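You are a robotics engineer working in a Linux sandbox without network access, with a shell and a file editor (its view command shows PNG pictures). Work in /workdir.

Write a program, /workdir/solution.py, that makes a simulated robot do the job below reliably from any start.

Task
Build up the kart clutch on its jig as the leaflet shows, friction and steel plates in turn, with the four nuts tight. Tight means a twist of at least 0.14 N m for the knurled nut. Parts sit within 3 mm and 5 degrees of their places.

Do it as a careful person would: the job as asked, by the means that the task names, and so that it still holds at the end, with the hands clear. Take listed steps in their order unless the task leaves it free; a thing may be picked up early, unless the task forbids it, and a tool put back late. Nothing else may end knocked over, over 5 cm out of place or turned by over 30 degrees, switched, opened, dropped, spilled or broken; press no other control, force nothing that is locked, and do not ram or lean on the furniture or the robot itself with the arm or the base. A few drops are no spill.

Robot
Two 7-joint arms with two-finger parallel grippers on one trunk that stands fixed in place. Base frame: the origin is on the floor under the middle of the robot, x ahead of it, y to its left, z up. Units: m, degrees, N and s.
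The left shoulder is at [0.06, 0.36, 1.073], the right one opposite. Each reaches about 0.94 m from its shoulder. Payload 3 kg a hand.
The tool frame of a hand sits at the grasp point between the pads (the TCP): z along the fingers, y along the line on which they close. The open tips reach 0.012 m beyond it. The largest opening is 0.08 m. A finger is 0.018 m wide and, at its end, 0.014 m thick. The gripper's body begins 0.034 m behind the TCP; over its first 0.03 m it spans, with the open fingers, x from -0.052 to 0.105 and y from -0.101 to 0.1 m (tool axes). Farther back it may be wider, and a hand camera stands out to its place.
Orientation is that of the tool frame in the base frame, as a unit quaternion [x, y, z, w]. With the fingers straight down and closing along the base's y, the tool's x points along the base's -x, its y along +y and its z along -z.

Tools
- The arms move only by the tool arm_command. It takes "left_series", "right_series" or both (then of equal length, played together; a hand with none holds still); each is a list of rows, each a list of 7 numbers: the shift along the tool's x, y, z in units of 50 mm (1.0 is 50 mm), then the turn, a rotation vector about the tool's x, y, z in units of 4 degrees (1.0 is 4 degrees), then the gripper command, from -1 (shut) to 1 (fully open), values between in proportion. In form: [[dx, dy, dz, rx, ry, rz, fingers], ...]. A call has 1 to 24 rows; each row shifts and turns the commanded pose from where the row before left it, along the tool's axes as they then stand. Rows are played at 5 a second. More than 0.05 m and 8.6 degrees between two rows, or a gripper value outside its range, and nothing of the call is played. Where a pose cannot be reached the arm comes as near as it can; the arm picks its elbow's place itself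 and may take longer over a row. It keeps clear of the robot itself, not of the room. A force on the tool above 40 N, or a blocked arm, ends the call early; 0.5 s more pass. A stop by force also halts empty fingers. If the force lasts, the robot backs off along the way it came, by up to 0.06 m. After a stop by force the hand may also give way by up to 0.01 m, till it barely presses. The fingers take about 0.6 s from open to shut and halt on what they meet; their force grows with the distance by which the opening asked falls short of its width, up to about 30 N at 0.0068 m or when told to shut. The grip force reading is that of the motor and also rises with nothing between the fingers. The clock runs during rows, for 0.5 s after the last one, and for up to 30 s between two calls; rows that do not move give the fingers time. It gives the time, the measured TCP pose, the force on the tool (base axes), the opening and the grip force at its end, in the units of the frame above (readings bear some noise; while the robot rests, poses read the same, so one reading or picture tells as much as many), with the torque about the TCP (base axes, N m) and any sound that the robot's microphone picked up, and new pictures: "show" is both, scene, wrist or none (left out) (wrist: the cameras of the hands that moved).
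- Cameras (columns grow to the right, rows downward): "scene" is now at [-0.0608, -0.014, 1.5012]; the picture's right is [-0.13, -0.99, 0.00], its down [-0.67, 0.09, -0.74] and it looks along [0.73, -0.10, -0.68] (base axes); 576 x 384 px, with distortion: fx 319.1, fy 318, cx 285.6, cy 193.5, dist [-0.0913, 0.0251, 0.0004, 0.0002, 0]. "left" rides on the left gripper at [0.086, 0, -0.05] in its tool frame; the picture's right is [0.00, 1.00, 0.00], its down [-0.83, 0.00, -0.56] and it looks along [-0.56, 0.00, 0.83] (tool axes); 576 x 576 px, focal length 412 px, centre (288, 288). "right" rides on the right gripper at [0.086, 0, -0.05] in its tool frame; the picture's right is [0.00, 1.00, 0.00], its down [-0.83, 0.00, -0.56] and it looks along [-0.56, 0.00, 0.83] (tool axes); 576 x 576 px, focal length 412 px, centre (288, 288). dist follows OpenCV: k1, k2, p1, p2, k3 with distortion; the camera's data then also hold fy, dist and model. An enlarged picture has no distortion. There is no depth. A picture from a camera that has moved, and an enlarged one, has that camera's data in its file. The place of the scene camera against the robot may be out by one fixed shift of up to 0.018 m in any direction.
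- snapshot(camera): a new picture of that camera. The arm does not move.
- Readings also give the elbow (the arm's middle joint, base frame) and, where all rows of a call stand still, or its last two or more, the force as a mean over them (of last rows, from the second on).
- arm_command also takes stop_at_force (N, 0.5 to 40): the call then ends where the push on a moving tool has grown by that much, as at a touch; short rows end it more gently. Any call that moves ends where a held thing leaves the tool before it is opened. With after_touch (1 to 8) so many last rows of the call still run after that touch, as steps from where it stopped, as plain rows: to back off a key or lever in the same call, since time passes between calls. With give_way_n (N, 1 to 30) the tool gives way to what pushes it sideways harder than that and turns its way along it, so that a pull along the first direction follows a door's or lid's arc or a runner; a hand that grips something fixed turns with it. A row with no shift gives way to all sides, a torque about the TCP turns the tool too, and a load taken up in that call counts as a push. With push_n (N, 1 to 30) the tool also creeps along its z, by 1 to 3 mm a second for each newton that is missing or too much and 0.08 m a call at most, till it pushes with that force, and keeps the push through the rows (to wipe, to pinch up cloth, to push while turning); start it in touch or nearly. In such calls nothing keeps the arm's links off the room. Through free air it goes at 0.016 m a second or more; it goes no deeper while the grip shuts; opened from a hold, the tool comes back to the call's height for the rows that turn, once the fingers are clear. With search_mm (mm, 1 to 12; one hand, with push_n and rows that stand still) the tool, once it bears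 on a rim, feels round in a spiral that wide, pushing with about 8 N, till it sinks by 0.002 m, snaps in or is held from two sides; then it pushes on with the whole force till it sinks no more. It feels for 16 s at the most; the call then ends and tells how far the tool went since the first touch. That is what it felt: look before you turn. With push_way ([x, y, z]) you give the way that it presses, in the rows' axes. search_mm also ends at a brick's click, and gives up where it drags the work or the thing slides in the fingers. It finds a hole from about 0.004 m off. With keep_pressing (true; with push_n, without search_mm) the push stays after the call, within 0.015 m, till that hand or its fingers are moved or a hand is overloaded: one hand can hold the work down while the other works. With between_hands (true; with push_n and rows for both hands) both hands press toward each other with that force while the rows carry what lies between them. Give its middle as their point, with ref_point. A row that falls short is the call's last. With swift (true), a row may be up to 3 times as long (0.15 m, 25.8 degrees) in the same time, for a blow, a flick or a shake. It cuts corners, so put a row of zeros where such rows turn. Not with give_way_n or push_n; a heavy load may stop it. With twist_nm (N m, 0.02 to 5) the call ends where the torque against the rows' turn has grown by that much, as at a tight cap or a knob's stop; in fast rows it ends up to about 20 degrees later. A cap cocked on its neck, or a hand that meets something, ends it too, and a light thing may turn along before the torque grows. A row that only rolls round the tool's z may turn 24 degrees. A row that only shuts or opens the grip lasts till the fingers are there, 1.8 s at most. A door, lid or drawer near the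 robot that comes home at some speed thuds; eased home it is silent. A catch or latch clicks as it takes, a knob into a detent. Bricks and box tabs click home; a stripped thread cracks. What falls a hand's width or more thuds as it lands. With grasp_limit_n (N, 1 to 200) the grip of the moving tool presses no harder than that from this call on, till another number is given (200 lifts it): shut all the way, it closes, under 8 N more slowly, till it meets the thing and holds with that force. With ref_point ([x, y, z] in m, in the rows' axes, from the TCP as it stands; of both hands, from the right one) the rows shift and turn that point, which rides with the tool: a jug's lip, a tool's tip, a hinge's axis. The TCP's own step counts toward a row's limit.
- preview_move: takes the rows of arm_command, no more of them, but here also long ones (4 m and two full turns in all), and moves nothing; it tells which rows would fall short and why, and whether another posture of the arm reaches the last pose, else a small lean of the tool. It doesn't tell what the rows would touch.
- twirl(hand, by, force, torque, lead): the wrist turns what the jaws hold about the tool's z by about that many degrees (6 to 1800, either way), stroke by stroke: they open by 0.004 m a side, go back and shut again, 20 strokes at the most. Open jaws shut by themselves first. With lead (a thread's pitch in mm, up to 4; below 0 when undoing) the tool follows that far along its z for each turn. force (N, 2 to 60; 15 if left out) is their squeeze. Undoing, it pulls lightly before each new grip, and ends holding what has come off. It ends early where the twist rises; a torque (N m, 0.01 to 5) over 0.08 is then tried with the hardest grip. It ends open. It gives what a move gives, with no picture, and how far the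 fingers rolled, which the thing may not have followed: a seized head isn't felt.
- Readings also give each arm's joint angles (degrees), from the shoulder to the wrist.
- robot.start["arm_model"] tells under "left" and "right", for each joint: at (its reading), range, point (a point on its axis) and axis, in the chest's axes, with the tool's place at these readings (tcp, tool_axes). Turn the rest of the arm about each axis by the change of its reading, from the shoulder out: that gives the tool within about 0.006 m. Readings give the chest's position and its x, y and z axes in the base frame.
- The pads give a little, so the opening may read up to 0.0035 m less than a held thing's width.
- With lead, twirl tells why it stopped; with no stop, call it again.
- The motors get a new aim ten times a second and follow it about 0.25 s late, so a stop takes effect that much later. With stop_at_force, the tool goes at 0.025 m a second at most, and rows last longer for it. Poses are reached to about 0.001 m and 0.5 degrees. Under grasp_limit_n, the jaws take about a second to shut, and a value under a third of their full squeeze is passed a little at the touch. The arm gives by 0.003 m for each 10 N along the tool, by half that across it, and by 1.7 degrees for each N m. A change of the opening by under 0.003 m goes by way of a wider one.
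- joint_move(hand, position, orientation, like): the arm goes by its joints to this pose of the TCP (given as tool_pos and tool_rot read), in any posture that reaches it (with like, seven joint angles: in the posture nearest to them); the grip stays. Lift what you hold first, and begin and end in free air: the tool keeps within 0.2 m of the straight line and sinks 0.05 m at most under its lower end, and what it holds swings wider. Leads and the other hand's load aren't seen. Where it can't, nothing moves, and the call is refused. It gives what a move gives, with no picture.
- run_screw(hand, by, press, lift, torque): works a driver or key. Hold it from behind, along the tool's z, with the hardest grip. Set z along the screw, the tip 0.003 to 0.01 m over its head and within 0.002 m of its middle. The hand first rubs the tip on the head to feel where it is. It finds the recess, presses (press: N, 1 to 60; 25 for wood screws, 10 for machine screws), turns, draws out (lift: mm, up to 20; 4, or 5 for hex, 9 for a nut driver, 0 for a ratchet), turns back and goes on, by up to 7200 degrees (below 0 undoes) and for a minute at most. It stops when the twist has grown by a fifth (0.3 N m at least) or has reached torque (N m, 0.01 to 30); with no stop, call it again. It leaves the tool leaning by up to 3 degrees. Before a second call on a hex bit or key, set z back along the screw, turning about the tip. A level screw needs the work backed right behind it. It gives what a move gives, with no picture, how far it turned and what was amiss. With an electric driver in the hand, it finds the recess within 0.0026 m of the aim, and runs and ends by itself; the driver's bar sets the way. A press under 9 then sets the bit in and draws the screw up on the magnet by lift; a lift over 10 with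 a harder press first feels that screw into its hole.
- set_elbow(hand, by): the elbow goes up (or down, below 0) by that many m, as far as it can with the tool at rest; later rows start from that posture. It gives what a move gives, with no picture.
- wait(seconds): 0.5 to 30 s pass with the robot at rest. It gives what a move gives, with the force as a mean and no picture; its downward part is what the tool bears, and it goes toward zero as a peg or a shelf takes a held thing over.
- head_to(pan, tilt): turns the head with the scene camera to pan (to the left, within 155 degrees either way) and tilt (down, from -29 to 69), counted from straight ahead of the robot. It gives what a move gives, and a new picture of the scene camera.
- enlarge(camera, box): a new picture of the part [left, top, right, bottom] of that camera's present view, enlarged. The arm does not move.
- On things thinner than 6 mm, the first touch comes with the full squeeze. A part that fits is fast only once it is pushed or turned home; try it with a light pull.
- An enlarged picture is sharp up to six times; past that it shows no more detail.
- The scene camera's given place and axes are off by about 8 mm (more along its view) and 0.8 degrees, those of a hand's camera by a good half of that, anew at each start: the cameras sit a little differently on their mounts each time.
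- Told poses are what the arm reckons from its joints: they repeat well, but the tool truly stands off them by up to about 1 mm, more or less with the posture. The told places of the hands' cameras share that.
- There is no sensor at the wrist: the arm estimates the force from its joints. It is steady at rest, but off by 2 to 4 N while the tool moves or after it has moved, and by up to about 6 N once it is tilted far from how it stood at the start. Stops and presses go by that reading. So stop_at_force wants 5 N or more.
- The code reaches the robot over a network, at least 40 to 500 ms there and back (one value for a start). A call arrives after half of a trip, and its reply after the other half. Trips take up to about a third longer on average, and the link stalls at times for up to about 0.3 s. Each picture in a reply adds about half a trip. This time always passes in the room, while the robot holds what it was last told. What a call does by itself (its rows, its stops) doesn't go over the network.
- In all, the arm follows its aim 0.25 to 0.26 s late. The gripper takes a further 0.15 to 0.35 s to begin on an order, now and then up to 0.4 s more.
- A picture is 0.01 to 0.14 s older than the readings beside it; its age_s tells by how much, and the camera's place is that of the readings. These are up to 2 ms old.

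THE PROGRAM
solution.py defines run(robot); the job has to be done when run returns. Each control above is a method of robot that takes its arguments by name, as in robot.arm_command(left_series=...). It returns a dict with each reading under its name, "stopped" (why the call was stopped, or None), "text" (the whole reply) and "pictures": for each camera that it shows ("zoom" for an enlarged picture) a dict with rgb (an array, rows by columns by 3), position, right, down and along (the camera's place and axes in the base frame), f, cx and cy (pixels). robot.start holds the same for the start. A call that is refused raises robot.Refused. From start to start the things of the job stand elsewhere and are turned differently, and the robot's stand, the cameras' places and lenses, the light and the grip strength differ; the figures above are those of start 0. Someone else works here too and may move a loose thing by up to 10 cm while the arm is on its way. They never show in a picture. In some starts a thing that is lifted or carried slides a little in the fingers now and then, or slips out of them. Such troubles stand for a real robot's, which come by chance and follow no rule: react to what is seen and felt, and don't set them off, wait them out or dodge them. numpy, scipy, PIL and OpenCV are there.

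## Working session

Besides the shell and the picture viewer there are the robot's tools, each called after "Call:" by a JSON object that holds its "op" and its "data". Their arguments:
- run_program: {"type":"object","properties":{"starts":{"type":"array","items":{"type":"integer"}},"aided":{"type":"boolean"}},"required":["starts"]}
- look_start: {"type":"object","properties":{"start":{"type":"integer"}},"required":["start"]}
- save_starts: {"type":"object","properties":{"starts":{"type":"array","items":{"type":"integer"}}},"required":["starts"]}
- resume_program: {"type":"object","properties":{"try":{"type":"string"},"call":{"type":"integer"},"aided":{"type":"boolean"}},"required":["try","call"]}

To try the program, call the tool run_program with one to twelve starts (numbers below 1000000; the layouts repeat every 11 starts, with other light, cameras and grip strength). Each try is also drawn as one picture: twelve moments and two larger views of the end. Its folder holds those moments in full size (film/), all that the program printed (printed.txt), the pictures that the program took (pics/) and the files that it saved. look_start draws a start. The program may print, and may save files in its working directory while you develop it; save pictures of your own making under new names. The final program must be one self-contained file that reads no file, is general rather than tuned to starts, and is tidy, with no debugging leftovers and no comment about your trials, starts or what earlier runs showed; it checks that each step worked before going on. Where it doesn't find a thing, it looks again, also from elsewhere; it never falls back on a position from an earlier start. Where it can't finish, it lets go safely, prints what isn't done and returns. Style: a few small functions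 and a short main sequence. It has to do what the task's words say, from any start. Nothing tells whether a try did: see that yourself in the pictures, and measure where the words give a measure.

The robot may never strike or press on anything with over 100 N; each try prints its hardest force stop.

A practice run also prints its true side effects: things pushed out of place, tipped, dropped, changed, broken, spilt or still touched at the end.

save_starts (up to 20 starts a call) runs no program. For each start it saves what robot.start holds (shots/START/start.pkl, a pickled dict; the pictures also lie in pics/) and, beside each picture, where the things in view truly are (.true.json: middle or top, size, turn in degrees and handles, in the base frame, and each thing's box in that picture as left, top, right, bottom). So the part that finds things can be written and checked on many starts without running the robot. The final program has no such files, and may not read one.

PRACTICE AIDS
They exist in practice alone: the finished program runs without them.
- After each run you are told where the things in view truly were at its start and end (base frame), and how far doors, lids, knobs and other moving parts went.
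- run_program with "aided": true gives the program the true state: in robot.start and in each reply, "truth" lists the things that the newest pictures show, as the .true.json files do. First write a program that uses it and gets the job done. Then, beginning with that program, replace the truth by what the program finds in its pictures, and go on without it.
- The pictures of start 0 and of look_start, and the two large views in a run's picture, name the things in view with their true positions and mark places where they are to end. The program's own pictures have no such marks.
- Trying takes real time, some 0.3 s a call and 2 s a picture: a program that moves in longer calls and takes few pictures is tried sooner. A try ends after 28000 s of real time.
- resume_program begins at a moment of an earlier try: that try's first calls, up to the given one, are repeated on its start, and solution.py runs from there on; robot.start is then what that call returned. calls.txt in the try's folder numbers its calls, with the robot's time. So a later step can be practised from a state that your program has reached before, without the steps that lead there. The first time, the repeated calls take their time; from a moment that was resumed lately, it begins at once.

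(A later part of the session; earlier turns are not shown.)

```bash
cd /workdir && cat src/c_vision.py
```

```text
# ---------------------------------------------------------------- seeing

class View:
    """A picture with the pose of its camera. `blind` lists what may hide things in it."""
    BINS = 12

    def __init__(self, picture, mount=np.eye(4), blind=()):
        self.told = np.eye(4)
        self.told[:3] = np.column_stack([picture["right"], picture["down"], picture["along"],
                                         1000 * np.array(picture["position"])])
        self.camera = self.told @ mount
        self.rgb, self.focal, self.blind = picture["rgb"], picture["f"], list(blind)
        self.centre = np.array([picture["cx"], picture["cy"]]) - 0.5
        smooth = cv2.GaussianBlur(np.sqrt(self.rgb.astype(np.float32) + 5), (0, 0), 1.0)
        self.slope = [cv2.Sobel(smooth, -1, dx, 1 - dx) / 8 for dx in (1, 0)]
        self.grain = 4 * np.median(np.sqrt((self.slope[0] ** 2 + self.slope[1] ** 2).sum(-1))) + 0.02
        self._maps = {}

    @property
    def eye(self):
        return self.camera[:3, 3]

    def behind(self, things):
        """The same view, with these things in the way too."""
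        view = copy.copy(self)
        view.blind = self.blind + list(things)
        return view

    def project(self, points):
        local = (points - self.eye) @ self.camera[:3, :3]
        return local[..., :2] / np.maximum(local[..., 2:], 1) * self.focal + self.centre

    def on_level(self, pixels, z):
        """Where the rays through pixels meet the level z."""
        plane = (np.asarray(pixels, float) - self.centre) / self.focal
        rays = np.concatenate([plane, np.ones_like(plane[..., :1])], -1) @ self.camera[:3, :3].T
        return self.eye + rays * (z - self.eye[2]) / np.minimum(rays[..., 2:], -1e-3)

    def inside(self, pixels):
        return ((pixels > 3) & (pixels < np.array(self.rgb.shape[1::-1]) - 4)).all(-1)

    def scale(self, point):
        """Pixels to the mm at a point."""
        return self.focal / max((point - self.eye) @ self.camera[:3, 2], 1)

    def across(self, pixels, normals):
        """How clearly an edge runs through each pixel, square to its normal: 0 to 1."""
        dx, dy = (sample(slope, pixels) for slope in self.slope)
        nx, ny = normals[..., :1], normals[..., 1:]
        clear = np.linalg.norm(dx * nx + dy * ny, axis=-1) - 0.7 * np.linalg.norm(dx * ny - dy * nx, axis=-1)
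        clear = np.maximum(clear, 0)
        return clear / (clear + self.grain)

    def edge_maps(self, slack):
        """For each direction, how clear an edge there is within `slack` pixels: 0 to 255."""
        slack = int(round(slack))
        if slack not in self._maps:
            if 0 not in self._maps:
                dx, dy = self.slope
                xx, xy, yy = (dx * dx).sum(-1), (dx * dy).sum(-1), (dy * dy).sum(-1)
                maps = []
                for cos, sin, _ in (heading(180 * k / self.BINS).astype(np.float32) for k in range(self.BINS)):
                    power = np.clip(cos * cos * xx + 2 * cos * sin * xy + sin * sin * yy, 0, xx + yy)
                    clear = np.maximum(np.sqrt(power) - 1.5 * np.sqrt(xx + yy - power), 0)
                    maps.append((255 * clear / (clear + self.grain)).astype(np.uint8))
                self._maps[0] = np.array(maps)
            disc = cv2.getStructuringElement(cv2.MORPH_ELLIPSE, (2 * slack + 1,) * 2)
            self._maps[slack] = np.array([cv2.blur(cv2.dilate(m, disc), (slack + 1 | 1,) * 2) for m in self._maps[0]])
        return self._maps[slack]


def nearest(views, where):
    return min(views, key=lambda view: apart(view.camera, where))


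def sample(image, pixels):
    rows = pixels.reshape(len(pixels), -1, 2).astype(np.float32)
    values = cv2.remap(image, rows[..., 0], rows[..., 1], cv2.INTER_LINEAR)
    return values.reshape(pixels.shape[:-1] + image.shape[2:])


def unhidden(view, shape, where, points):
    """Those of a part's points, given in its own frame, that nothing hides."""
    way = carry(inverse(where), view.eye) - points[:, :3]
    way /= np.linalg.norm(way, axis=1, keepdims=True)
    rays = points[:, None, :3] + way[:, None] * np.r_[1:12:1.0, 12:90:2.0, 90:170:6.0][:, None]
    hidden = (shape.distance(rays) < 0).any(1)
    for thing in view.blind:
        hidden |= (thing.distance(carry(where, rays)) < 0).any(1)
    return points[~hidden]


def edges_in_view(view, shape, where):
    """The edge points that show of a part at a pose, with the outlines of its rods."""
    eye, edges = carry(inverse(where), view.eye), list(shape.edges)
    for x, y, radius, bottom, top in shape.rods:
        offset = eye[:2] - (x, y)
        graze = np.degrees(np.arccos(radius / max(np.linalg.norm(offset), radius)))
        for side in (-1, 1):
            foot = np.array([x, y, 0]) + radius * heading(bearing_of(offset) + side * graze)
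            edges.append(outline([foot + (0, 0, bottom), foot + (0, 0, top)], 8))
    return unhidden(view, shape, where, np.vstack(edges))


def trace(view, edges, where):
    """The pixels of edge points and the normals of the edges in the picture."""
    pixels = view.project(carry(where, edges[:, :3]))
    way = view.project(carry(where, edges[:, :3] + 0.1 * edges[:, 3:])) - pixels
    return pixels, way[:, ::-1] * (1, -1) / (np.linalg.norm(way, axis=1, keepdims=True) + 1e-9)


def match(view, shape, where, shifts, step, count=250):
    """How well some `count` of a part's edge points show with its pose moved by each of the shifts."""
    edges = edges_in_view(view, shape, where)
    if len(edges) <= 10:
        return np.zeros(len(shifts))
    edges, maps = edges[::1 + len(edges) // count], view.edge_maps(0.6 * step * view.scale(where[:3, 3]))
    normals = trace(view, edges, where)[1]
    bins = np.round(np.arctan2(normals[:, 1], normals[:, 0]) / np.pi * view.BINS).astype(int) % view.BINS
    pixels = view.project(carry(where, edges[:, :3]) + shifts[:, None])
    seen = view.inside(pixels)
    column, row = np.moveaxis(np.where(seen[..., None], pixels + 0.5, 0).astype(int), -1, 0)
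    return (maps[bins, row, column] * seen).sum(1) / 255 / np.maximum(seen.sum(1), 0.6 * len(edges))


def search(views, shape, starts, shifts, step, count=250):
    """The part at the best of the start poses, each moved by each of the shifts, which lie about `step` apart."""
    scores = np.mean([[match(view, shape, start, shifts, step, count) for start in starts] for view in views], 0)
    start, shift = np.unravel_index(scores.argmax(), scores.shape)
    return Thing(shape, shifted(starts[start], shifts[shift]), scores.max())


def best(things):
    return max(things, key=lambda thing: thing.score, default=None)


def ranked(things):
    return sorted(things, key=lambda thing: -thing.score)


def edge_offsets(view, edges, where, reach):
    """For each edge point: its normal, how far along that the nearest edge lies, and how clear it is."""
    pixels, normals = trace(view, edges, where)
    steps = span(reach + 1, 0.5)
    clear = view.across(pixels[:, None] + steps[:, None] * normals[:, None], normals[:, None])
    left, middle, right = clear[:, :-2], clear[:, 1:-1], clear[:, 2:]
    peaks = middle * (middle >= left) * (middle > right) * np.exp(-0.5 * (steps[1:-1] / (0.7 * reach)) ** 2)
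    pick = np.arange(len(edges)), peaks.argmax(1)
    fine = 0.25 * (left[pick] - right[pick]) / np.minimum(left[pick] - 2 * middle[pick] + right[pick], -1e-6)
    weight = middle[pick] * (peaks[pick] > 0) * view.inside(pixels)
    return normals, steps[1:-1][pick[1]] + np.clip(fine, -0.5, 0.5), weight


def refine(views, shape, where, give, prior=None, start=0.8):
    """Fits a pose to the edges in the views. `give` is how far each of its six numbers may leave the prior."""
    prior = where if prior is None else prior
    stiffness = np.diag(1 / np.maximum(give, 1e-3) ** 2)
    for reach in start * np.array([1, 0.7, 0.5, 0.35, 0.3, 0.3]):
        spin = max(shape.spins, key=lambda angle: quality(views[0], shape, spun(where, angle)), default=0)
        where, prior = spun(where, spin), spun(prior, spin)
        off = np.r_[where[:3, 3] - prior[:3, 3], turn_of(where @ inverse(prior))]
        normal, right = stiffness.copy(), -stiffness @ off
        for view in views:
            edges, scale = edges_in_view(view, shape, where), view.scale(where[:3, 3])
            if len(edges) < 10:
                continue
            pixel_reach = max(reach * scale, 1.5)
            normals, offsets, weight = edge_offsets(view, edges, where, pixel_reach)
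            here = view.project(carry(where, edges[:, :3]))
            slopes = np.stack([((view.project(carry(nudged(where, 0.01 * unit), edges[:, :3])) - here)
                                * normals).sum(1) / 0.01 for unit in np.eye(6)], 1)
            weight = weight ** 2 / (1 + (2 * offsets / pixel_reach) ** 2) ** 2 / max(0.3 * scale, 1) ** 2
            normal += slopes.T @ (slopes * weight[:, None])
            right += slopes.T @ (offsets * weight)
        where = nudged(where, np.linalg.solve(normal, right))
    return Thing(shape, where, np.mean([quality(view, shape, where) for view in views]))


def quality(view, shape, where):
    """How much better the part's edges show at this pose than they would by chance: about 0 to 1."""
    edges = edges_in_view(view, shape, where)
    if len(edges) < 10:
        return 0.0
    pixels, normals = trace(view, edges, where)
    seen, slack = view.inside(pixels), max(0.2 * view.scale(where[:3, 3]), 0.6)
    near = pixels[:, None] + np.linspace(-slack, slack, 5)[:, None] * normals[:, None]
    clear = view.across(near, normals[:, None]).max(1)
    return float((clear * seen).sum() / max(seen.sum(), 0.6 * len(edges), 30))


def colour_mask(rgb, colour):
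    red, green, blue = np.moveaxis(rgb.astype(np.float32) + 1, -1, 0)
    warm = (red > 1.25 * blue) & (red > 0.95 * green)
    bench = (2 * green > 1.12 * (red + blue)) & (green > red)
    return {"blue": (blue > 1.25 * red) & (blue > 1.1 * green), "red": red > 2.2 * green,
            "yellow": warm & (red < 2.0 * green) & (green > 1.3 * blue), "brown": warm & (red > 1.2 * green),
            "grey": (np.maximum(red, blue) < 1.45 * np.minimum(red, blue)) & ~bench, "bench": bench}[colour]


def colour_share(view, colour, places, circles):
    """How much of the level circles (radius, height) round each of the places shows that colour."""
    points = np.vstack([ring(*circle, count=12)[:, :3] for circle in circles])
    pixels = view.project(np.reshape(places, (-1, 1, 3)) + points)
    return (colour_mask(sample(view.rgb, pixels), colour) & view.inside(pixels)).mean(1)


def shows_colour(view, thing):
    """Whether a part has the colour of its kind: on its face, or on its side if it has fallen over."""
    shape = thing.shape
    if shape.topples and tilt_of(thing.pose) > 40:
        return colour_share(view, shape.colour, thing.middle, [(min(shape.radius, shape.height) / 3, 0)])[0] > 0.4
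    face = unhidden(view, shape, thing.pose, np.vstack([ring(*circle, count=50) for circle in shape.face]))
    pixels = view.project(carry(thing.pose, face[:, :3]))
    facing = (view.eye - thing.middle) @ thing.pose[:3, 2] / np.linalg.norm(view.eye - thing.middle)
    return len(face) > 2 and facing > 0.35 and colour_mask(sample(view.rgb, pixels), shape.colour).mean() > 0.6


def new_patches(view, earlier, shape, z, known):
    """Where over the level z a part may lie, by patches of its colour that are new and are none of the known things."""
    pixels = earlier.project(view.on_level(np.dstack(np.indices(view.rgb.shape[:2])[::-1]), z))
    now, before = (cv2.GaussianBlur(rgb.astype(np.float32) + 1, (0, 0), 1.2) for rgb in (view.rgb, sample(earlier.rgb, pixels)))
    change = np.linalg.norm(np.sqrt(now) - np.sqrt(before * np.median(now / before)), axis=-1)
    mask = (change > 1) & earlier.inside(pixels) & colour_mask(now, shape.colour) & ~colour_mask(before, shape.colour)
    mask = mask.astype(np.uint8)
    for thing in known:
        foot = carry(thing.pose, ring(thing.shape.radius + 3, thing.shape.waist)[:, :3])
        hull = cv2.convexHull(view.project(np.vstack([thing.points, foot])).astype(np.int32))
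        cv2.polylines(cv2.fillConvexPoly(mask, hull, 0), [hull], True, 0, 7)
    for operation, size in ((cv2.MORPH_OPEN, 3), (cv2.MORPH_CLOSE, 9)):
        mask = cv2.morphologyEx(mask, operation, np.ones((size, size), np.uint8))
    for contour in cv2.findContours(mask, cv2.RETR_EXTERNAL, cv2.CHAIN_APPROX_SIMPLE)[0]:
        middle, radius = cv2.minEnclosingCircle(view.on_level(contour[:, 0], z)[:, :2].astype(np.float32))
        size = radius / np.hypot(shape.radius, shape.height / 2) + 1e-3
        yield Thing(shape, level((*middle, z - shape.height / 2)), min(size, 1 / size))


def search_step(shape):
    return 0.06 * shape.radius ** 0.8 + 0.4


def locate(view, shape, guess, reach):
    """The part within `reach` of the guess, at the same height and tilt but at any turn about its axis."""
    step, angles = search_step(shape), np.arange(0, shape.period or 1, 3.0)
    for turns, half, pitch in ((angles[::len(angles) // 3 + 1], reach, step), (angles, 2 * step, step / 2)):
        guess = search([view], shape, [spun(guess, turn) for turn in turns], lattice((half, half, 0), pitch), pitch).pose
    return refine([view], shape, guess, (9, 9, 0, 0, 0, 9 * bool(shape.period)), start=step)


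def rough_fits(view, shape, at, reach, steepest):
    """Poses at any tilt up to the steepest in which a part may show within `reach` of a point, the best first."""
    step, pitch, found = 1.5 * search_step(shape), 9 if shape.large else 15, []
    shifts = (lattice((reach, reach, 0), step)[:, None] + lattice((0, 0, 12 * shape.large), 12)).reshape(-1, 3)
    for tilt, spin in grid(np.arange(0, steepest + 1, pitch), np.arange(0, shape.period or 1, 15)):
        for way in np.linspace(0, 360, max(round(360 * heading(tilt)[1] / pitch), 1), endpoint=False):
            start = pose(at, tilt * heading(way)) @ level((0, 0, -shape.height / 2), spin)
            scores = match(view, shape, start, shifts, step, 60)
            found += [Thing(shape, shifted(start, shifts[k]), scores[k]) for k in np.argsort(-scores)[:3 if tilt else 80]]
    kept = []
    for thing in ranked(found):
        if len(kept) < 60 and all(np.linalg.norm(thing.middle - other.middle) > 2 * step
                                  or thing.pose[:3, 2] @ other.pose[:3, 2] < 0.9 for other in kept):
            kept.append(thing)
    return kept


def pin_down(views, shape, at, reach, steepest, known):
    """Fits to the views of a part that lies within `reach` of a point, among the known things."""
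    def climb(thing, turn, step, depth):
        ray = (views[0].eye - thing.middle) / np.linalg.norm(views[0].eye - thing.middle)
        shifts = lattice((2 * step, 2 * step, 0), step)[:, None] + span(depth, step)[:, None] * ray
        turns = [turn * heading(way) for way in range(0, 360, 60)] + [(0, 0, turn), (0, 0, -turn)] * bool(shape.period)
        starts = [thing.pose] + [tipped(thing.pose, way, shape.height / 2) for way in turns if turn]
        return search(views, shape, starts, shifts.reshape(-1, 3), step, 90)

    step, turn = 1.5 * search_step(shape), 4.2 if shape.large else 7
    fits = [climb(thing, 0, step, 30) for thing in rough_fits(views[0], shape, at, reach, steepest)]
    fits = ranked(fit for fit in fits if clearance(fit.points, known) > -1.5 * step - 1)[:8]
    fits = [climb(climb(fit, turn, 0.6 * step, 2 * step), turn / 2, 0.35 * step, step) for fit in fits]
    views = [view.behind(known) for view in views]
    fits = [refine(views, shape, fit.pose, (3, 3, 3, 5, 5, 5), start=search_step(shape)) for fit in fits]
    fits = [fit for fit in fits if clearance(fit.points, known) > -1.5 and any(shows_colour(view, fit) for view in views)]
    return [replace(fit, pose=level(fit.pose[:3, 3], yaw_of(fit.pose))) if tilt_of(fit.pose) < 2 else fit for fit in fits]


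def spot(view, shape, z):
    """The parts of one kind that may stand on the bench with their undersides at the level z."""
    step, found = 1.5 * search_step(shape), []
    corners = view.on_level(grid([0, view.rgb.shape[1]], [0, view.rgb.shape[0]]), z + shape.height / 2)[:, :2]
    low, high = np.maximum(corners.min(0), view.eye[:2] - 520), np.minimum(corners.max(0), view.eye[:2] + 520)
    for tile in grid(np.arange(low[0], high[0] + 35, 70), np.arange(low[1], high[1] + 35, 70), [z]):
        shifts = lattice((35, 35, 0), step)
        colour = colour_share(view, shape.colour, tile + shifts, shape.face)
        likely = (colour > 0.45) & (colour_share(view, "bench", tile + shifts, [(shape.radius + 22, 0)]) > 0.2)
        if likely.any():
            scores = match(view, shape, level(tile), shifts[likely], step, 90) * (0.3 + colour[likely])
            found += [Thing(shape, level(tile + shifts[likely][k]), scores[k]) for k in np.argsort(-scores)[:30]]
    things = []
    for thing in ranked(found):
        if thing.score > 0.35 and all(apart(thing.pose, other.pose) > 1.3 * shape.radius for other in things):
            things.append(thing)

    def settle(guess):
        fits = [locate(view, shape, guess, 1.5 * step), refine([view], shape, guess, (9, 9, 0, 0, 0, 0), start=step)]
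        for fit in fits:
            fit.score *= 0.4 + 0.6 * colour_share(view, shape.colour, fit.pose[:3, 3], shape.face)[0]
        return best(fits)

    return [settle(thing.pose) for thing in things[:KIT[shape] + 2]]


def rails_under(view, plate):
    """The wooden rails on which a plate lies."""
    bars = grid(span(66, 2), (-30, 30), [0])
    frames = [level(plate.pose[:3, 3], yaw) for yaw in range(0, 180, 2)]
    bare = [colour_mask(sample(view.rgb, view.project(carry(frame, bars))), "bench").mean() for frame in frames]
    return Thing(RAILS, raised(frames[np.argmin(bare)], -RAILS.height))


def find_rest(view, rest, reach):
    """A small wooden rest, within `reach` of where it is thought to be and at any turn."""
    starts = [level(rest.pose[:3, 3], yaw) for yaw in np.arange(0, rest.shape.period, 4)]
    found = search([view], rest.shape, starts, lattice((reach, reach, 0), 1), 1)
    return found if found.score > 0.4 else rest


def label_corners(view, z):
    """The corner pixels of the jig's yellow label, in the order of LABEL, and its rough pose; or None."""
    red, green, blue = np.moveaxis(view.rgb.astype(np.float32), -1, 0)
    mask = (green > 1.45 * blue + 8) & (red > 0.92 * green) & (red < 1.4 * green)
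    for contour in cv2.findContours(mask.astype(np.uint8), cv2.RETR_EXTERNAL, cv2.CHAIN_APPROX_NONE)[0]:
        if len(contour) < 60 or not view.inside(contour[:, 0]).all():
            continue
        box = cv2.minAreaRect(view.on_level(contour[:, 0], z)[:, :2].astype(np.float32))
        if abs(max(box[1]) - 90) < 12 and abs(min(box[1]) - 13.5) < 5:
            loop = np.c_[cv2.boxPoints(box), np.full(4, z)]
            long = max(np.diff(loop[:3], axis=0), key=np.linalg.norm)
            axes = level(loop.mean(0), wrap(bearing_of(long) - 90, 180))
            order = np.argsort((carry(inverse(axes), loop)[:, :2] > 0) @ (2, 1))
            return sharpen_corners(view, view.project(loop))[order], axes
    return None


def sharpen_corners(view, corners):
    """Moves the sides of a bright four-sided patch onto its edges."""
    bright = cv2.GaussianBlur(view.rgb[..., :2].astype(np.float32).sum(-1), (0, 0), 0.7)
    for reach in (5, 3, 2):
        sides, steps = [], span(reach, 0.25)
        for a, b in zip(corners, np.roll(corners, -1, 0)):
            inward = (b - a)[::-1] * (1, -1) / np.linalg.norm(b - a)
            inward *= np.sign((corners.mean(0) - a) @ inward)
            points = a + (b - a) * np.linspace(0.15, 0.85, 40)[:, None]
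            rise = np.gradient(sample(bright, points[:, None] + steps[:, None] * inward), axis=1)
            rise = np.maximum(rise - 0.5 * rise.max(1, keepdims=True), 0) + 1e-9
            points += (rise @ steps / rise.sum(1))[:, None] * inward
            dx, dy, x, y = cv2.fitLine(points.astype(np.float32), cv2.DIST_HUBER, 0.3, 0.01, 0.01).ravel().astype(float)
            sides.append(np.cross((x, y, 1), (x + dx, y + dy, 1)))
        crossings = np.cross(np.roll(sides, 1, 0), sides)
        corners = crossings[:, :2] / crossings[:, 2:]
    return corners


def solve_mount(sightings, label, doubt):
    """How the camera truly sits on its mount, the label's pose (known to `doubt` mm) and each sighting's misfit."""
    def misfit(x):
        corners, rows = carry(level(x[6:9], x[9]), LABEL), []
        for view, pixels in sightings:
            local = carry(inverse(view.told @ pose(x[:3], x[3:6])), corners)
            rows.append((local[:, :2] - (pixels - view.centre) / view.focal * local[:, 2:]).ravel())
        return np.array(rows)

    def cost(x):
        return np.r_[misfit(x).ravel() / 0.15, x[:3] / 5, x[3:6] / 0.8, (x[6:9] - label[:3, 3]) / doubt]

    x = least_squares(cost, np.r_[np.zeros(6), label[:3, 3], yaw_of(label)], loss="soft_l1").x
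    return pose(x[:3], x[3:6]), level(x[6:9], x[9]), np.sqrt((misfit(x) ** 2).mean(1))
```

```bash
cd /workdir && cat src/e_bench.py src/g_nuts.py
```

```text
# ---------------------------------------------------------------- the bench

BENCH_HEIGHT = 740.0  # a first guess, until the label has been measured
LABEL_VIEWS = {"right": [(0, 15, 230, 0), (-80, 0, 200, 0), (-10, 0, 150, 12), (0, -10, 300, 15), (70, 0, 200, -8),
                         (150, -10, 220, 0)],
               "left": [(-50, 10, 300, -15), (0, 20, 240, 0), (0, 0, 300, -12), (50, 10, 300, -15)]}
FARTHEST = 925.0      # from a shoulder, for a part that can still be fetched
STATIONS = [[(-205, -300, 0, 0), (-205, 0, 0, 0), (-205, 300, 0, 0)],
            [(-170, 170, 50, -8), (-130, -90, -40, -8), (-130, -330, 35, -8)]]


class Bench:
    """The two arms and what is known of the things before them."""

    def __init__(self, robot):
        self.left, self.right = Arm(robot, "left"), Arm(robot, "right")
        self.z, self.jig, self.label = BENCH_HEIGHT, None, None
        self.loose, self.built, self.rails, self.rests = [], [], [], []
        self.views, self.first_views = [], []
        self.failed_grips, self.leeway = [], 0.0  # the leeway is how far a planned grip may graze other things

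    def safe_height(self):
        """A height over the top of everything."""
        return max([thing.top for thing in self.loose + self.built] + [self.z + HUB.height]) + 10

    def travel(self, arm, goal, below=0.0, **options):
        """Goes up, across and down to the goal. `below` is how far a load reaches under the TCP."""
        here = arm.pose
        high = self.safe_height() + max(below, hand_depth(here), hand_depth(goal))
        if high > here[2, 3] + 3:
            arm.move(raised(here, high - here[2, 3]), 150)
        if high > goal[2, 3] + 3:
            arm.move(raised(goal, high - goal[2, 3]))
        arm.move(goal, 230 if goal[2, 3] > high - 3 else 120, **options)

    def park(self, arm):
        """Takes an arm out of the way and undoes the drift of its joints toward their limits."""
        self.travel(arm, tool_pose((480, 480 * arm.sign, self.z + 300), 0), below=70)
        arm.take_posture(PARKED)

    def find_label(self):
        for y in (-150, -400, 100):
            self.right.move(tool_pose((630, y, self.z + 260), 0))
            found = label_corners(self.right.look(), self.z + LABEL_ON_JIG[2])
            if found:
                return found[1]
        raise Setback("the jig was not found")

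    def sight_label(self, arm):
        """Views of the label from all round, each with the pixels of its corners."""
        at, sightings = self.label[:3, 3], []
        for extra in (0, 60):
            for yaw, lean, distance, aside in LABEL_VIEWS[arm.side]:
                tool = arm.viewpoint(at, yaw, lean, distance + extra, aside)
                if tool is not None:
                    arm.move(tool, settle=2)
                    view = arm.look(at, 125)
                    found = label_corners(view, at[2])
                    sightings += [(view, found[0])] if found else []
            if len(sightings) >= len(LABEL_VIEWS[arm.side]) - 1 and np.median(solve_mount(sightings, self.label, 30)[2]) < 0.3:
                return sightings
        raise Setback(f"the {arm.side} camera could not be calibrated")

    def feel_height(self, jig):
        """The height of the bench, from a light touch on top of the jig's shaft."""
        arm, touch = self.right, tool_pose(carry(jig, (0, 6, SHAFT.height + TIP)), 0)
        arm.asked_gap = 0
        arm.move(raised(touch, 30))
        arm.move(raised(touch, 6), 60, settle=2)
        felt = arm.feel(raised(touch, -7))
        z = arm.pose[2, 3] - TIP - SHAFT.height
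        note("felt", felt, z, jig[2, 3], arm.force)
        arm.move(raised(touch, 30), 100)
        arm.asked_gap = 80
        return z if felt and abs(z - jig[2, 3]) < 4 else jig[2, 3]

    def measure_jig(self):
        """Calibrates the right camera and finds the jig's shaft."""
        arm, views = self.right, []
        self.label = self.find_label()
        sightings = self.sight_label(arm)
        arm.mount, self.label, _ = solve_mount(sightings, self.label, 30)
        self.z = self.feel_height(self.label @ pose(-LABEL_ON_JIG))
        self.label[2, 3] = self.z + LABEL_ON_JIG[2]
        arm.mount, self.label, _ = solve_mount(sightings, self.label, (30, 30, 0.05))
        note("calibration", arm.mount[:3, 3], turn_of(arm.mount), self.label[:3, 3], yaw_of(self.label))
        guess = self.label @ pose(-LABEL_ON_JIG)
        for yaw in (60, 0):
            arm.move(tool_pose(carry(guess, (-10, 0, 110)), yaw), settle=2)
            views.append(arm.look(carry(guess, (0, 0, 35)), 70))
        found = search(views[-1:], JIG, [guess], lattice((4, 4, 0), 0.5), 0.5)
        self.jig = refine(views, JIG, found.pose, (9, 9, 0.3, 0, 0, 0.2))
        note("jig", self.jig.pose[:3, 3], yaw_of(self.jig.pose), self.jig.score, guess[:3, 3])
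        if self.jig.score < 0.35:
            raise Setback("the jig's shaft was not found")

    def calibrate_left(self):
        self.park(self.right)
        self.left.mount = solve_mount(self.sight_label(self.left), self.label, 1.0)[0]
        self.park(self.left)

    def lacks(self, shape):
        return sum(thing.shape is shape for thing in self.loose + self.built) < KIT[shape]

    def look_round(self, stations):
        self.right.asked_gap, views = 80, []
        for x, y, yaw, lean in stations:
            self.travel(self.right, tool_pose((*self.jig.pose[:2, 3] + (x, y), self.z + 260), yaw, lean), settle=1)
            views.append(self.right.look())
        return views

    def take_stock(self):
        """Lists the parts and what they are laid out on, and keeps pictures of the bench as it was found."""
        self.first_views = self.look_round(STATIONS[1] + STATIONS[0])
        for _ in range(3):
            if any(map(self.lacks, KIT)):
                self.survey()
        for thing in self.loose:
            view = nearest(self.views, thing.pose)
            if thing.shape in RESTS:
                self.rests.append(find_rest(view, Thing(RESTS[thing.shape], level((*thing.pose[:2, 3], self.z))), 6))
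            elif thing.shape.stand:
                self.rails.append(rails_under(view, thing))

    def survey(self, wanted=None, stations=STATIONS[0], strays=()):
        """Looks over the bench and lists the loose parts. A wanted kind is also sought fallen over or on the jig."""
        self.views = self.look_round(stations)
        self.rests = [find_rest(nearest(self.views, rest.pose), rest, 14) for rest in self.rests]
        known, self.loose = self.loose, list(strays)
        seen = [thing for shape in filter(self.lacks, KIT) for view in self.views
                for thing in spot(view, shape, self.z + shape.stand)]
        keep_survey(self, seen)
        for old in known:
            unseen = not any(view.inside(view.project(old.middle)) for view in self.views)
            if self.lacks(old.shape) and (unseen or any(thing.score > 0.3 and old.matches(thing) for thing in seen)):
                self.loose.append(old)
        for thing in self.worth_a_look(seen, heaped=False):
            if wanted or thing.promise < 0.6:
                thing = self.examine(thing.shape, thing.middle, 20, upright=True)
            if thing and (thing.score > 0.52 or not wanted) and self.has_room(thing, heaped=False):
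                self.loose.append(thing)
        if wanted and self.lacks(wanted):
            self.loose += self.hunt(wanted, [thing for thing in seen if thing.shape is wanted and wanted.large])
        note("survey", len(self.loose) + len(self.built), [(t.shape.name[-6:], *t.pose[:2, 3].round().astype(int).tolist(), round(float(t.score), 2)) for t in self.loose])

    def hunt(self, shape, seen):
        """A list with the likeliest stray part of that kind, wherever and however it lies; empty if none shows."""
        for view in self.views:
            seen += new_patches(view, nearest(self.first_views, view.camera), shape, self.z + 12, self.built + self.loose)
        for thing in seen:
            thing.score *= 0.5 if shape.colour == "yellow" and clearance(thing.points, self.rails + self.rests) < 8 else 1
        places = [(thing.middle, 30 if shape.large else 16) for thing in self.worth_a_look(seen, heaped=True)]
        top = max([thing.pose[2, 3] + min(thing.shape.height, 20) for thing in self.built], default=self.z + 22)
        places.insert(2, (np.r_[self.jig.pose[:2, 3], min(top, self.z + 80) + shape.height / 2], 60))
        found = []
        for at, reach in places[:6]:
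            thing = self.examine(shape, at, reach)
            if thing and self.has_room(thing, heaped=True):
                found.append(thing)
                if thing.score > 0.56:
                    break
        return ranked(found)[:1]

    def worth_a_look(self, seen, heaped):
        """Yields those of the parts seen that may be ones that are still lacking, the likeliest first."""
        tried = []
        for thing in sorted(seen, key=lambda thing: -thing.promise):
            near = any(np.linalg.norm((thing.middle - arm.shoulder)[:2]) < FARTHEST for arm in (self.left, self.right))
            if thing.score > 0.28 and near and self.lacks(thing.shape) and self.has_room(thing, heaped):
                gaps = [apart(thing.pose, other.pose) for other in tried if other.shape is thing.shape]
                if min(gaps, default=np.inf) > 10 + thing.shape.radius / 5:
                    tried.append(thing)
                    yield thing

    def has_room(self, thing, heaped):
        """Whether none of the known things could account for this one. In a heap, large parts may overlap others."""
        def clashes(other):
            radii = thing.shape.radius + other.shape.radius
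            return apart(thing.pose, other.pose) < radii * (0.2 if heaped and radii > 50 else 0.8)

        return (not any(map(clashes, self.loose)) and (heaped or apart(thing.pose, self.jig.pose) > 80)
                and all(np.linalg.norm(thing.pose[:3, 3] - other.pose[:3, 3]) > 5 for other in self.built))

    def examine(self, shape, at, reach, upright=False):
        """The part that lies within `reach` of a point, from close looks from two sides; None if there is none."""
        arm, views = self.right, []
        size = 2.2 * (shape.radius + reach) + shape.height / 2
        distance = 1.2 * (self.safe_height() + 70 - at[2]) + shape.radius + reach / 2
        for angles in ([(0, 0), (0, 15), (0, 30)], [(50, 0), (50, 12), (35, 28), (-35, 20)]):
            tools = [arm.viewpoint(at, yaw, lean, distance) for yaw, lean in angles]
            for tool in [tool for tool in tools if tool is not None][:1]:
                self.travel(arm, tool, settle=2)
                views.append(arm.look(at, size))
        found = []
        for steepest in (0,) if upright else (0, shape.steepest):
            if views and not any(thing.score > 0.6 for thing in found):
                fits = filter(self.could_rest, pin_down(views, shape, at, reach, steepest, [self.jig, *self.built]))
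                found += [fit for fit in fits if steepest or tilt_of(fit.pose) < 5]
        [keep(view, ranked(found)[:1], at=at, reach=reach, shape=shape.name, known=[pack(t) for t in [self.jig, *self.built]]) for view in views]
        note("examined", *([desc(best(found)), best(found).middle - at, truth(arm, shape, best(found))] if found else [shape.name, at, "none", truth(arm, shape)]), len(views), len(found))
        return best(thing for thing in found if thing.score > 0.42)

    def could_rest(self, thing):
        """Whether a part could lie like this: as it was laid out, fallen over on the bench, or against something."""
        shape, lowest = thing.shape, 2 * thing.middle[2] - thing.top - self.z
        if -8 < lowest < shape.stand + 4 and (shape.topples or tilt_of(thing.pose) < 10):
            return True
        return clearance(thing.points, [self.jig, *self.built, *self.loose, *self.rails, *self.rests]) < 5

    def find(self, shape):
        """The loose parts of that kind, or only one that lies on the jig. Looks again, from elsewhere, if none is known."""
        for stations in (None, *STATIONS):
            if stations:
                self.survey(shape, stations)
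            things = sorted((thing for thing in self.loose if thing.shape is shape),
                            key=lambda thing: apart(thing.pose, self.jig.pose))
            if things and apart(things[0].pose, self.jig.pose) < 65 + shape.radius:
                return things[:1]
            if things:
                return sorted(things, key=lambda thing: np.linalg.norm(thing.pose[:2, 3] - self.right.shoulder[:2]))
        raise Missing(f"no {shape.name} was found")

    def free_places(self, thing, margin):
        """Where a part could be set down: the empty rails if it is a plate, and the nearest spots of bare bench."""
        shape, others = thing.shape, [other for other in self.loose if other is not thing]

        def free(place):
            return (np.linalg.norm(place[:2, 3] - self.right.shoulder[:2]) < 785
                    and apart(place, self.jig.pose) > 140 + shape.radius / 2 and apart(place, thing.pose) > 20
                    and all(apart(place, other.pose) > shape.radius + other.shape.radius + margin for other in others))

        def bare(place):
            circles = [(share * (shape.radius + 12), 0) for share in (0.3, 0.6, 0.8, 1)]
            return all(colour_share(nearest(self.views, place), "bench", place[:3, 3], [circle])[0] > 0.9 for circle in circles)

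        rails = [raised(rails.pose, RAILS.height) for rails in self.rails if shape.stand == RAILS.height]
        spots = [level(at, yaw_of(thing.pose)) for at in grid(span(280, 20), span(440, 20), [0]) + self.jig.pose[:3, 3]]
        spots = sorted(filter(free, spots), key=lambda place: apart(place, thing.pose))
        return list(filter(free, rails)), list(itertools.islice(filter(bare, spots), 30))

# ---------------------------------------------------------------- the nuts

PITCH = 1.0           # of the studs' thread
THREAD = 6.0          # how far a nut runs down it
NUT_GAP = 25.5        # an opening that frees a nut and still passes its neighbours
TIGHT = 0.14          # N m
OVERTURN = 170.0      # how far the hand turns on once the nut resists that much


def stroke_range(arm, axis, lean):
    """The yaws between which the hand can turn a nut without leaving its reach; None if there are none."""
    def reaches(yaw):
        return arm.reaches(level(axis, yaw) @ GRIPS[NUT].tool(lean))

    ahead = arm.azimuth(axis)
    ends = [list(itertools.takewhile(reaches, ahead + np.arange(0, limit, 2 * np.sign(limit)))) for limit in (-98, 194)]
    return (ends[0][-1], ends[1][-1]) if ends[0] else None


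def nut_lean(arm, axis):
    """The least lean that gives the hand a good stroke on this stud."""
    for lean in (0, 10, 12, 15, 18):
        stroke = stroke_range(arm, axis, lean)
        if stroke and stroke[1] - stroke[0] > 105:
            return lean
    raise Missing("a stud is out of reach")


def screw_down(plan, axis, seat):
    """Turns a nut that sits on its stud at `axis`, stroke by stroke, until it resists and the pads slide round it."""
    arm = plan.arm
    low, high = stroke_range(arm, np.r_[axis[:2], seat], plan.lean)
    per_row, turned, resisted = (18 if plan.lean else 24), 0.0, 0.0

    def tool(yaw, turned):
        return level((*axis[:2], max(axis[2] - turned / 360 * PITCH, seat)), yaw) @ plan.grip.tool(plan.lean)

    def yaw_now():
        return arm.wrist_turn(arm.pose) + arm.azimuth(axis) - 47 * arm.sign

    def arc(start, end, step):
        """Poses round the stud; going forward, they follow the nut down."""
        yaws = np.linspace(start, end, int(np.ceil(abs(end - start) / step)) + 1)
        return [tool(yaw, turned + max(start - yaw, 0)) for yaw in yaws]

    def resists():
        arm.set_gap(0)
        if abs(arm.gap - plan.grip.width) > 2.5:
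            raise Setback("a nut has left its stud")
        stops = [arm.play(arc(yaw_now(), yaw_now() - 15, 5), twist_nm=TIGHT) for _ in range(3)]
        note("test", round(turned), stops, arm.gap)
        return sum(stops) >= 2

    while resisted < OVERTURN:
        if turned > 360 * (THREAD / PITCH + 5):
            raise Setback("a nut does not get tight")
        tight = turned > 360 * THREAD / PITCH + 90 and (resisted or resists())
        start = yaw_now()
        poses = arc(start, min(low, start - 5), per_row)
        arm.play([poses[0], *poses, poses[-1]], [0] * len(poses) + [NUT_GAP], swift=True)
        turned += start - yaw_now()
        resisted += (start - yaw_now()) * bool(tight)
        note("stroke", round(turned), arm.pose[:3, 3] - tool(yaw_now(), turned)[:3, 3], arm.force, arm.gap)
        if resisted < OVERTURN:
            arm.play([arm.pose] + arc(yaw_now(), high, 22)[1:], swift=True)
```

```bash
cd /workdir && cat src/f_handling.py
```

```text
# ---------------------------------------------------------------- taking and placing

@dataclass
class Grip:
    """How a kind of part is held. Heights count from its underside."""
    width: float         # the opening of the fingers on it
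    tip: float           # the height of the fingertips
    middle: float        # the height of the middle of the contact
    yaw: float = 0.0     # the tool's yaw against the part's
    at: tuple = (0, 0)   # where on the part, seen from above
    room: float = 12.0   # how much wider the fingers stand before they grip; below 0 for a grip from inside
    doubt: float = 2.5   # how far the opening may differ from the width
    depth: float = 0.0   # how far the fingertips reach past the middle, if that is given in place of their height

    def tool(self, lean):
        """The tool's pose in the part's frame."""
        cos, sin, _ = heading(lean)
        depth = self.depth or (self.middle - self.tip - 9 * abs(sin)) / cos
        return tool_pose((*self.at, self.middle), self.yaw, lean) @ pose((0, 0, depth - TIP))


GRIPS = {SLEEVE: Grip(24.2, 5, 12), BASKET: Grip(5.8, 27, 37, yaw=22.5, at=58.8 * heading(-67.5)[:2], room=15),
         WASHER: Grip(34.5, -1, 1.5), HUB: Grip(64.5, 25, 34, yaw=45), FRICTION: Grip(53, -2, 1.5, room=-11, doubt=5),
         STEEL: Grip(52, -2, 1, room=-13, doubt=5), PUSHER: Grip(8.5, 13, 17, doubt=1.3), BEARING: Grip(24.8, 1.5, 5),
         PRESSURE: Grip(33.4, 6.5, 12), SPRING: Grip(16, 14, 21, room=10), NUT: Grip(20.5, 2, 7, room=10)}
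FAR_GRIPS = {SLEEVE: [GRIPS[SLEEVE], Grip(24.2, 11.5, 15, room=10)],
             HUB: [Grip(9.5, 25, 35, yaw=yaw, at=POSTS[0], room=10) for yaw in (15, 45, 75)],
             FRICTION: [GRIPS[FRICTION], Grip(15, -3, 1.5, yaw=22.5, at=47.1 * heading(-67.5)[:2], room=10)],
             STEEL: [GRIPS[STEEL], Grip(18, -3, 1, yaw=22.5, at=44.5 * heading(-67.5)[:2], room=10)],
             PRESSURE: [Grip(33.4, 6.5, 12, yaw=yaw) for yaw in range(0, 90, 15)]}
LEANS, FAR_LEANS = (0, 4, 7, 10, 14, 18), (0, 7, 14, 21, 28, 35, -14, -21, -28, -35, -42)
OFFSETS = [(0, 0), (0, 0), (-0.7, 0), (0.7, 0), (0, 0.7), (0, -0.7), (-1.4, 0), (1.4, 0)]  # ahead and aside, for each try


@dataclass
class Plan:
    """How a part is to be moved: with what grip, from which pose and to which."""
    arm: Arm
    thing: Thing
    grip: Grip
    lean: float
    start: np.ndarray
    end: np.ndarray
    merit: float
    rough: bool = False  # whether the part may sit in the fingers in any way


def merit_of(bench, arm, thing, where, grip, lean, future=()):
    """How well the hand gets at a part in this pose; None if it does not."""
    tool, hand = where @ grip.tool(lean), hand_points(grip.width + max(grip.room, 0))
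    points = carry(raised(tool, 2), hand)
    lowest, body = points[:, 2].min() - 2 - bench.z, points[hand[:, 2] < -25, 2].min() - bench.z
    if not arm.reaches(tool) or lowest < -4 or body < (16 if tilt_of(where) < 3 else 6):
        return None
    others = [other for other in (*bench.loose, *bench.built, bench.jig, *future) if other is not thing]
    room = clearance(points, others + [rest for rest in bench.rests if apart(rest.pose, where) > 12])
    over_rails = clearance(points, bench.rails)
    shallow = grip.room < 0 and abs(lean) > 8 and min(lowest + 2, over_rails) < 1
    failures = sum(apart(tool, other) < 12 and abs(tool[:3, 1] @ other[:3, 1]) > 0.85 for other in bench.failed_grips)
    if room <= -bench.leeway or shallow or failures > 1:
        return None
    comfort = min(arm.slack(tool), 20) / 6 - abs(arm.wrist_turn(tool) - 47 * arm.sign) / 120 - abs(tool[2, 1]) * 10
    return min(room, 6) + min(over_rails, 3) + 2 * min(lowest, 0) + comfort - 8 * failures


def best_of(poses, *grasp):
    """The pose that is best gripped, with its merit; None if there is none."""
    bench, arm, thing, *rest = grasp
    options = [(merit_of(bench, arm, thing, where, *rest), where) for where in poses]
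    return max((option for option in options if option[0] is not None), key=lambda option: option[0], default=None)


def alike(shape, where):
    """The poses at which a part looks the same."""
    start = where if shape.period or tilt_of(where) < 1 else spun(where, bearing_of(-where[2, :2]))
    return [spun(start, angle) for angle in np.arange(0, 360, shape.period or 15)]


def make_plan(bench, arms, things, end, grips, leans, start=None):
    """The best way of taking one of the parts to the end pose, from where it lies or from `start`; or None."""
    plans = []
    for arm, thing, grip, lean in itertools.product(arms, things, grips, leans):
        take = best_of(alike(thing.shape, thing.pose if start is None else start), bench, arm, thing, grip, lean)
        put = take and best_of(alike(thing.shape, end), bench, arm, thing, grip, lean)
        if put:
            merit = take[0] + put[0] - abs(lean) / (5 if grip.room > 0 and grip.tip > -1 else 1.5) - 20 * any(grip.at)
            plans.append(Plan(arm, thing, grip, lean, take[1], put[1], merit))
    return max(plans, key=lambda plan: plan.merit, default=None)


def holds(arm):
    """Whether something keeps the fingers from going all the way."""
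    return 2.5 < arm.gap < 76 and abs(arm.gap - arm.asked_gap) > 2.5


def hover(bench, plan):
    """Goes over the part and corrects the plan's start by a last look at it."""
    arm, thing, shape = plan.arm, plan.thing, plan.thing.shape
    tool = plan.start @ plan.grip.tool(plan.lean)
    arm.asked_gap = min(2 * shape.radius + 25, 80)
    height = max(max(other.top for other in bench.loose) + 8, thing.top + 30) + hand_depth(tool)
    bench.travel(arm, raised(tool, height - tool[2, 3]), settle=2)
    view = arm.close_up(thing, 16).behind(bench.built)
    found = locate(view, shape, thing.pose, 6)
    keep(view, [found]); note("hover", desc(found), found.pose[:3, 3] - thing.pose[:3, 3], truth(arm, shape))
    if found.score < (0.42 if tilt_of(thing.pose) < 5 else 0.7 * thing.score):
        raise Setback(f"the {shape.name} is not where it was")
    turn = yaw_of(inverse(found.pose) @ thing.pose)
    plan.start = spun(found.pose, turn - (wrap(turn, shape.period) if shape.period else 0)) @ inverse(thing.pose) @ plan.start


def pick(bench, plan):
    """Grips the part. Returns its pose in the tool frame."""
    arm, shape, grip = plan.arm, plan.thing.shape, plan.grip
    note("PICK", shape.name, arm.side, "lean", plan.lean, "merit", plan.merit, "yaws", *[round(yaw_of(w @ grip.tool(plan.lean) @ DOWN)) for w in (plan.start, plan.end)], "tilt", tilt_of(plan.thing.pose), "rough" * plan.rough, grip.width)
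    try:
        hover(bench, plan)
    finally:
        bench.loose.remove(plan.thing)
    tool = plan.start @ grip.tool(plan.lean)
    up = (0, 0, 1) - tool[2, 1] * tool[:3, 1]
    arm.asked_gap = grip.width + grip.room
    arm.line_up(shifted(tool, up * (plan.thing.top + 4 + TIP - tool[2, 3])))
    arm.feel(tool)
    bench.failed_grips.append(tool)
    if arm.pose[2, 3] > tool[2, 3] + 3.5:
        raise Setback(f"the fingers met something beside the {shape.name}")
    arm.set_gap(0 if grip.room > 0 else 80)
    note("shut", arm.gap, arm.reading("gripper_force"), arm.pose[:3, 3] - tool[:3, 3], arm.force)
    if not holds(arm) or abs(arm.gap - grip.width) > grip.doubt:
        arm.set_gap(grip.width + grip.room)
        raise Setback(f"the fingers missed the {shape.name}")
    bench.failed_grips.pop()
    held = inverse(arm.pose) @ plan.start
    held[1, 3] = inverse(grip.tool(plan.lean))[1, 3]
    return held


def look_in_hand(plan, held):
    """A picture of the part in the fingers, where it may have slid or tipped, and the part as it shows there."""
    arm, shape, guess = plan.arm, plan.thing.shape, plan.arm.pose @ held
    if not holds(arm):
        raise Setback(f"the {shape.name} slipped out of the fingers")
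    view, fits = arm.close_up(Thing(shape, guess), 22), []
    for tip in (0, -4, 4, -9, 9, -15, 15):
        prior = nudged(guess, np.r_[0, 0, 0, tip * arm.pose[:3, 1]])
        found = search([view], shape, [prior], lattice((0.6, 0.6, 8), 0.3), 0.3).pose
        fits.append(refine([view], shape, found, (0.9, 0.9, 2.5, 2, 2, 2 * bool(shape.period)), prior, 0.6))
        if fits[0].score > 0.52:
            break
    seen = max(fits, key=lambda fit: fit.score + 0.04 * (fit is fits[0]))
    keep(view, [seen]); note("in hand", desc(seen), seen.pose[:3, 3] - guess[:3, 3], turn_of(seen.pose @ inverse(guess)), truth(arm, shape))
    if seen.score < 0.33:
        raise Setback(f"the {shape.name} sits badly in the fingers")
    return view, seen


def aim(bench, view, end, guide):
    """The end pose, set right by where the shaft or stud under it shows in the picture."""
    guess = level((*end[:2, 3], bench.z), yaw_of(bench.jig.pose))
    found = search([view], guide, [guess], lattice((2.2, 2.2, 0), 0.25), 0.25).pose
    found = refine([view], guide, found, (0.8, 0.8, 0.35, 0, 0, 0), guess, 0.5)
    note("aim", guide.name, found.score, found.pose[:3, 3] - guess[:3, 3])
    return shifted(end, (found.pose[:3, 3] - guess[:3, 3]) * (found.score > 0.4))


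def bring_over(bench, plan, held, where):
    tool = where @ inverse(held)
    bench.travel(plan.arm, raised(tool, bench.safe_height() - where[2, 3]), tool[2, 3] - where[2, 3], settle=2)


def lower(bench, plan, held, entry, slack, guide):
    """Carries the part over and lowers it to within `slack` of the end pose. `entry` is where it must be in line."""
    arm = plan.arm
    for ahead, aside in OFFSETS:
        bring_over(bench, plan, held, plan.end)
        view, seen = look_in_hand(plan, held)
        held = inverse(arm.pose) @ seen.pose
        offset = carry(level((0, 0, 0), yaw_of(arm.pose @ DOWN)), (ahead, aside, 0))
        tool = shifted(aim(bench, view.behind([seen]), plan.end, guide) if guide else plan.end, offset) @ inverse(held)
        arm.line_up(raised(tool, entry + 2))
        arm.feel(raised(tool, -0.5))
        note("lowered", arm.pose[:3, 3] - tool[:3, 3], arm.force)
        if arm.pose[2, 3] < tool[2, 3] + slack and holds(arm):
            return held
    raise Setback(f"the {plan.thing.shape.name} did not go into its place")


def let_go(plan, gap=None):
    plan.arm.set_gap(gap or plan.grip.width + plan.grip.room)
    plan.arm.move(raised(plan.arm.pose, 45), 120)
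    plan.arm.set_gap(80)


def back_off(arm):
    """Frees the fingers from whatever they are still on, and rises."""
    if holds(arm):
        arm.set_gap(arm.gap + (5 if arm.asked_gap < arm.gap else -11))
    arm.asked_gap = arm.gap
    arm.move(raised(arm.pose, 30), 100)


def set_down(bench, plan, held, where):
    bring_over(bench, plan, held, where)
    plan.arm.feel(raised(where @ inverse(held), -2))


def transfer(bench, plan, entry, slack, guide=None):
    """Takes the part and lowers it to the plan's end, still held. If that fails, it is put back where it lay."""
    held = pick(bench, plan)
    try:
        return set_down(bench, plan, held, plan.end) if plan.rough else lower(bench, plan, held, entry, slack, guide)
    except Setback:
        if holds(plan.arm):
            set_down(bench, plan, held, plan.start)
            let_go(plan)
        raise


def relay_plan(bench, thing, end, leans):
    """The best way, with either hand, to a place from where the right hand can build the part in; or None."""
    shape, arms = thing.shape, [bench.left, bench.right]
    grips = FAR_GRIPS.get(shape, [GRIPS[shape]])
    if not any(best_of(alike(shape, thing.pose), bench, arm, thing, grip, lean)
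               for arm, grip, lean in itertools.product(arms, grips, FAR_LEANS)):
        return None
    for places in bench.free_places(thing, 18 if shape.large else 30):
        useful = (place for place in places if make_plan(bench, [bench.right], [thing], end, [GRIPS[shape]], leans, place))
        plans = (make_plan(bench, arms, [thing], place, grips, FAR_LEANS) for place in useful)
        plans = list(itertools.islice(filter(None, plans), 3))
        if plans:
            return max(plans, key=lambda plan: plan.merit - apart(plan.start, plan.end) / 150)
    return None


def righting_plan(bench, thing):
    """A way to take a fallen part by its sides and to set it down so steeply that it falls on its foot; or None."""
    shape, places = thing.shape, bench.free_places(thing, 60)[1][:12] + bench.free_places(thing, 18)[1][:6]
    tilt, axis = tilt_of(thing.pose), bearing_of(thing.pose[:2, 2])
    lies = [(axis, tilt)] + [(axis + 180, 180 - tilt)] * (shape.steepest == 90)
    balance = bearing_of((shape.height / 2 - shape.waist, shape.radius))
    for arm, share, slant, (yaw, tilt) in itertools.product((bench.right, bench.left), (0.85, 0.94), (40, 30, 15), lies):
        start = tipped(level(thing.middle - (0, 0, shape.height / 2), yaw), (0, tilt, 0), shape.height / 2)
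        ends = [shape.resting(place[:3, 3], way, share * balance - 3) for place in places for way in (-60, 0, 60, 120)]
        cos, sin, _ = heading(slant)
        depth = np.clip((shape.radius - 2 - 9 * sin) / cos, 2.5, 7)
        grip = Grip(2 * shape.radius - 1, 0, shape.height / 2, room=10, depth=depth)
        take = best_of([start], bench, arm, thing, grip, tilt - slant)
        put = take and best_of(ends, bench, arm, thing, grip, tilt - slant)
        if put:
            return Plan(arm, thing, grip, tilt - slant, start, put[1], take[0] + put[0], rough=shape is PUSHER)
    return None


def pinches(thing):
    """Yields the grips from above that would hold a small part just as it lies: how firm, the frame and the grip."""
    shape = thing.shape
    body = lattice((shape.radius, shape.radius, shape.height / 2), 0.7) + (0, 0, shape.height / 2)
    body = carry(thing.pose, body[shape.distance(body) < 0.3])
    for yaw in range(0, 360, 10):
        frame = level((*thing.middle[:2], body[:, 2].min()), yaw)
        local = carry(inverse(frame), body)
        for aside, tip in grid(span(12, 3), np.arange(1, local[:, 2].max() - 3, 1.5)):
            between = local[(abs(local[:, 0] - aside) < 9) & (local[:, 2] > tip)]
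            if len(between) < 100:
                continue
            low, high = between[:, 1].min(), between[:, 1].max()
            pads = between[between[:, 1] < low + 0.5], between[between[:, 1] > high - 0.5]
            skew = np.linalg.norm((pads[0].mean(0) - pads[1].mean(0))[::2]) / (high - low)
            bite = min(min(pad[:, 2].max() - tip, 9 - abs(pad[:, 0].mean() - aside)) for pad in pads)
            if skew < 0.25 and bite > 2.5:
                grip = Grip(high - low, tip, tip + bite / 2, at=(aside, (low + high) / 2), room=6, doubt=5)
                yield min(bite, 6) - 15 * skew, frame, grip


def rough_plan(bench, thing):
    """A way to take a small part just as it lies to a free place, with its top turned toward the robot; or None."""
    arm, plans = bench.right, []
    for (firmness, start, grip), lean in itertools.product(pinches(thing), (0, 10, 20, 30)):
        merit = merit_of(bench, arm, thing, start, grip, lean)
        if merit is not None:
            plans.append(Plan(arm, thing, grip, lean, start, start, merit + 2 * firmness - lean / 10, rough=True))
    places = next(filter(None, (bench.free_places(thing, margin)[1][:12] for margin in (90, 60, 18))), [])
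    for turn, plan in itertools.product((180, 135, 225, 0), sorted(plans, key=lambda plan: -plan.merit)[:4]):
        yaw = yaw_of(plan.start) + turn - bearing_of(thing.pose[:2, 2])
        put = best_of([level(place[:3, 3], yaw) for place in places], bench, arm, thing, plan.grip, plan.lean)
        if put:
            return replace(plan, end=put[1])
    return None
```

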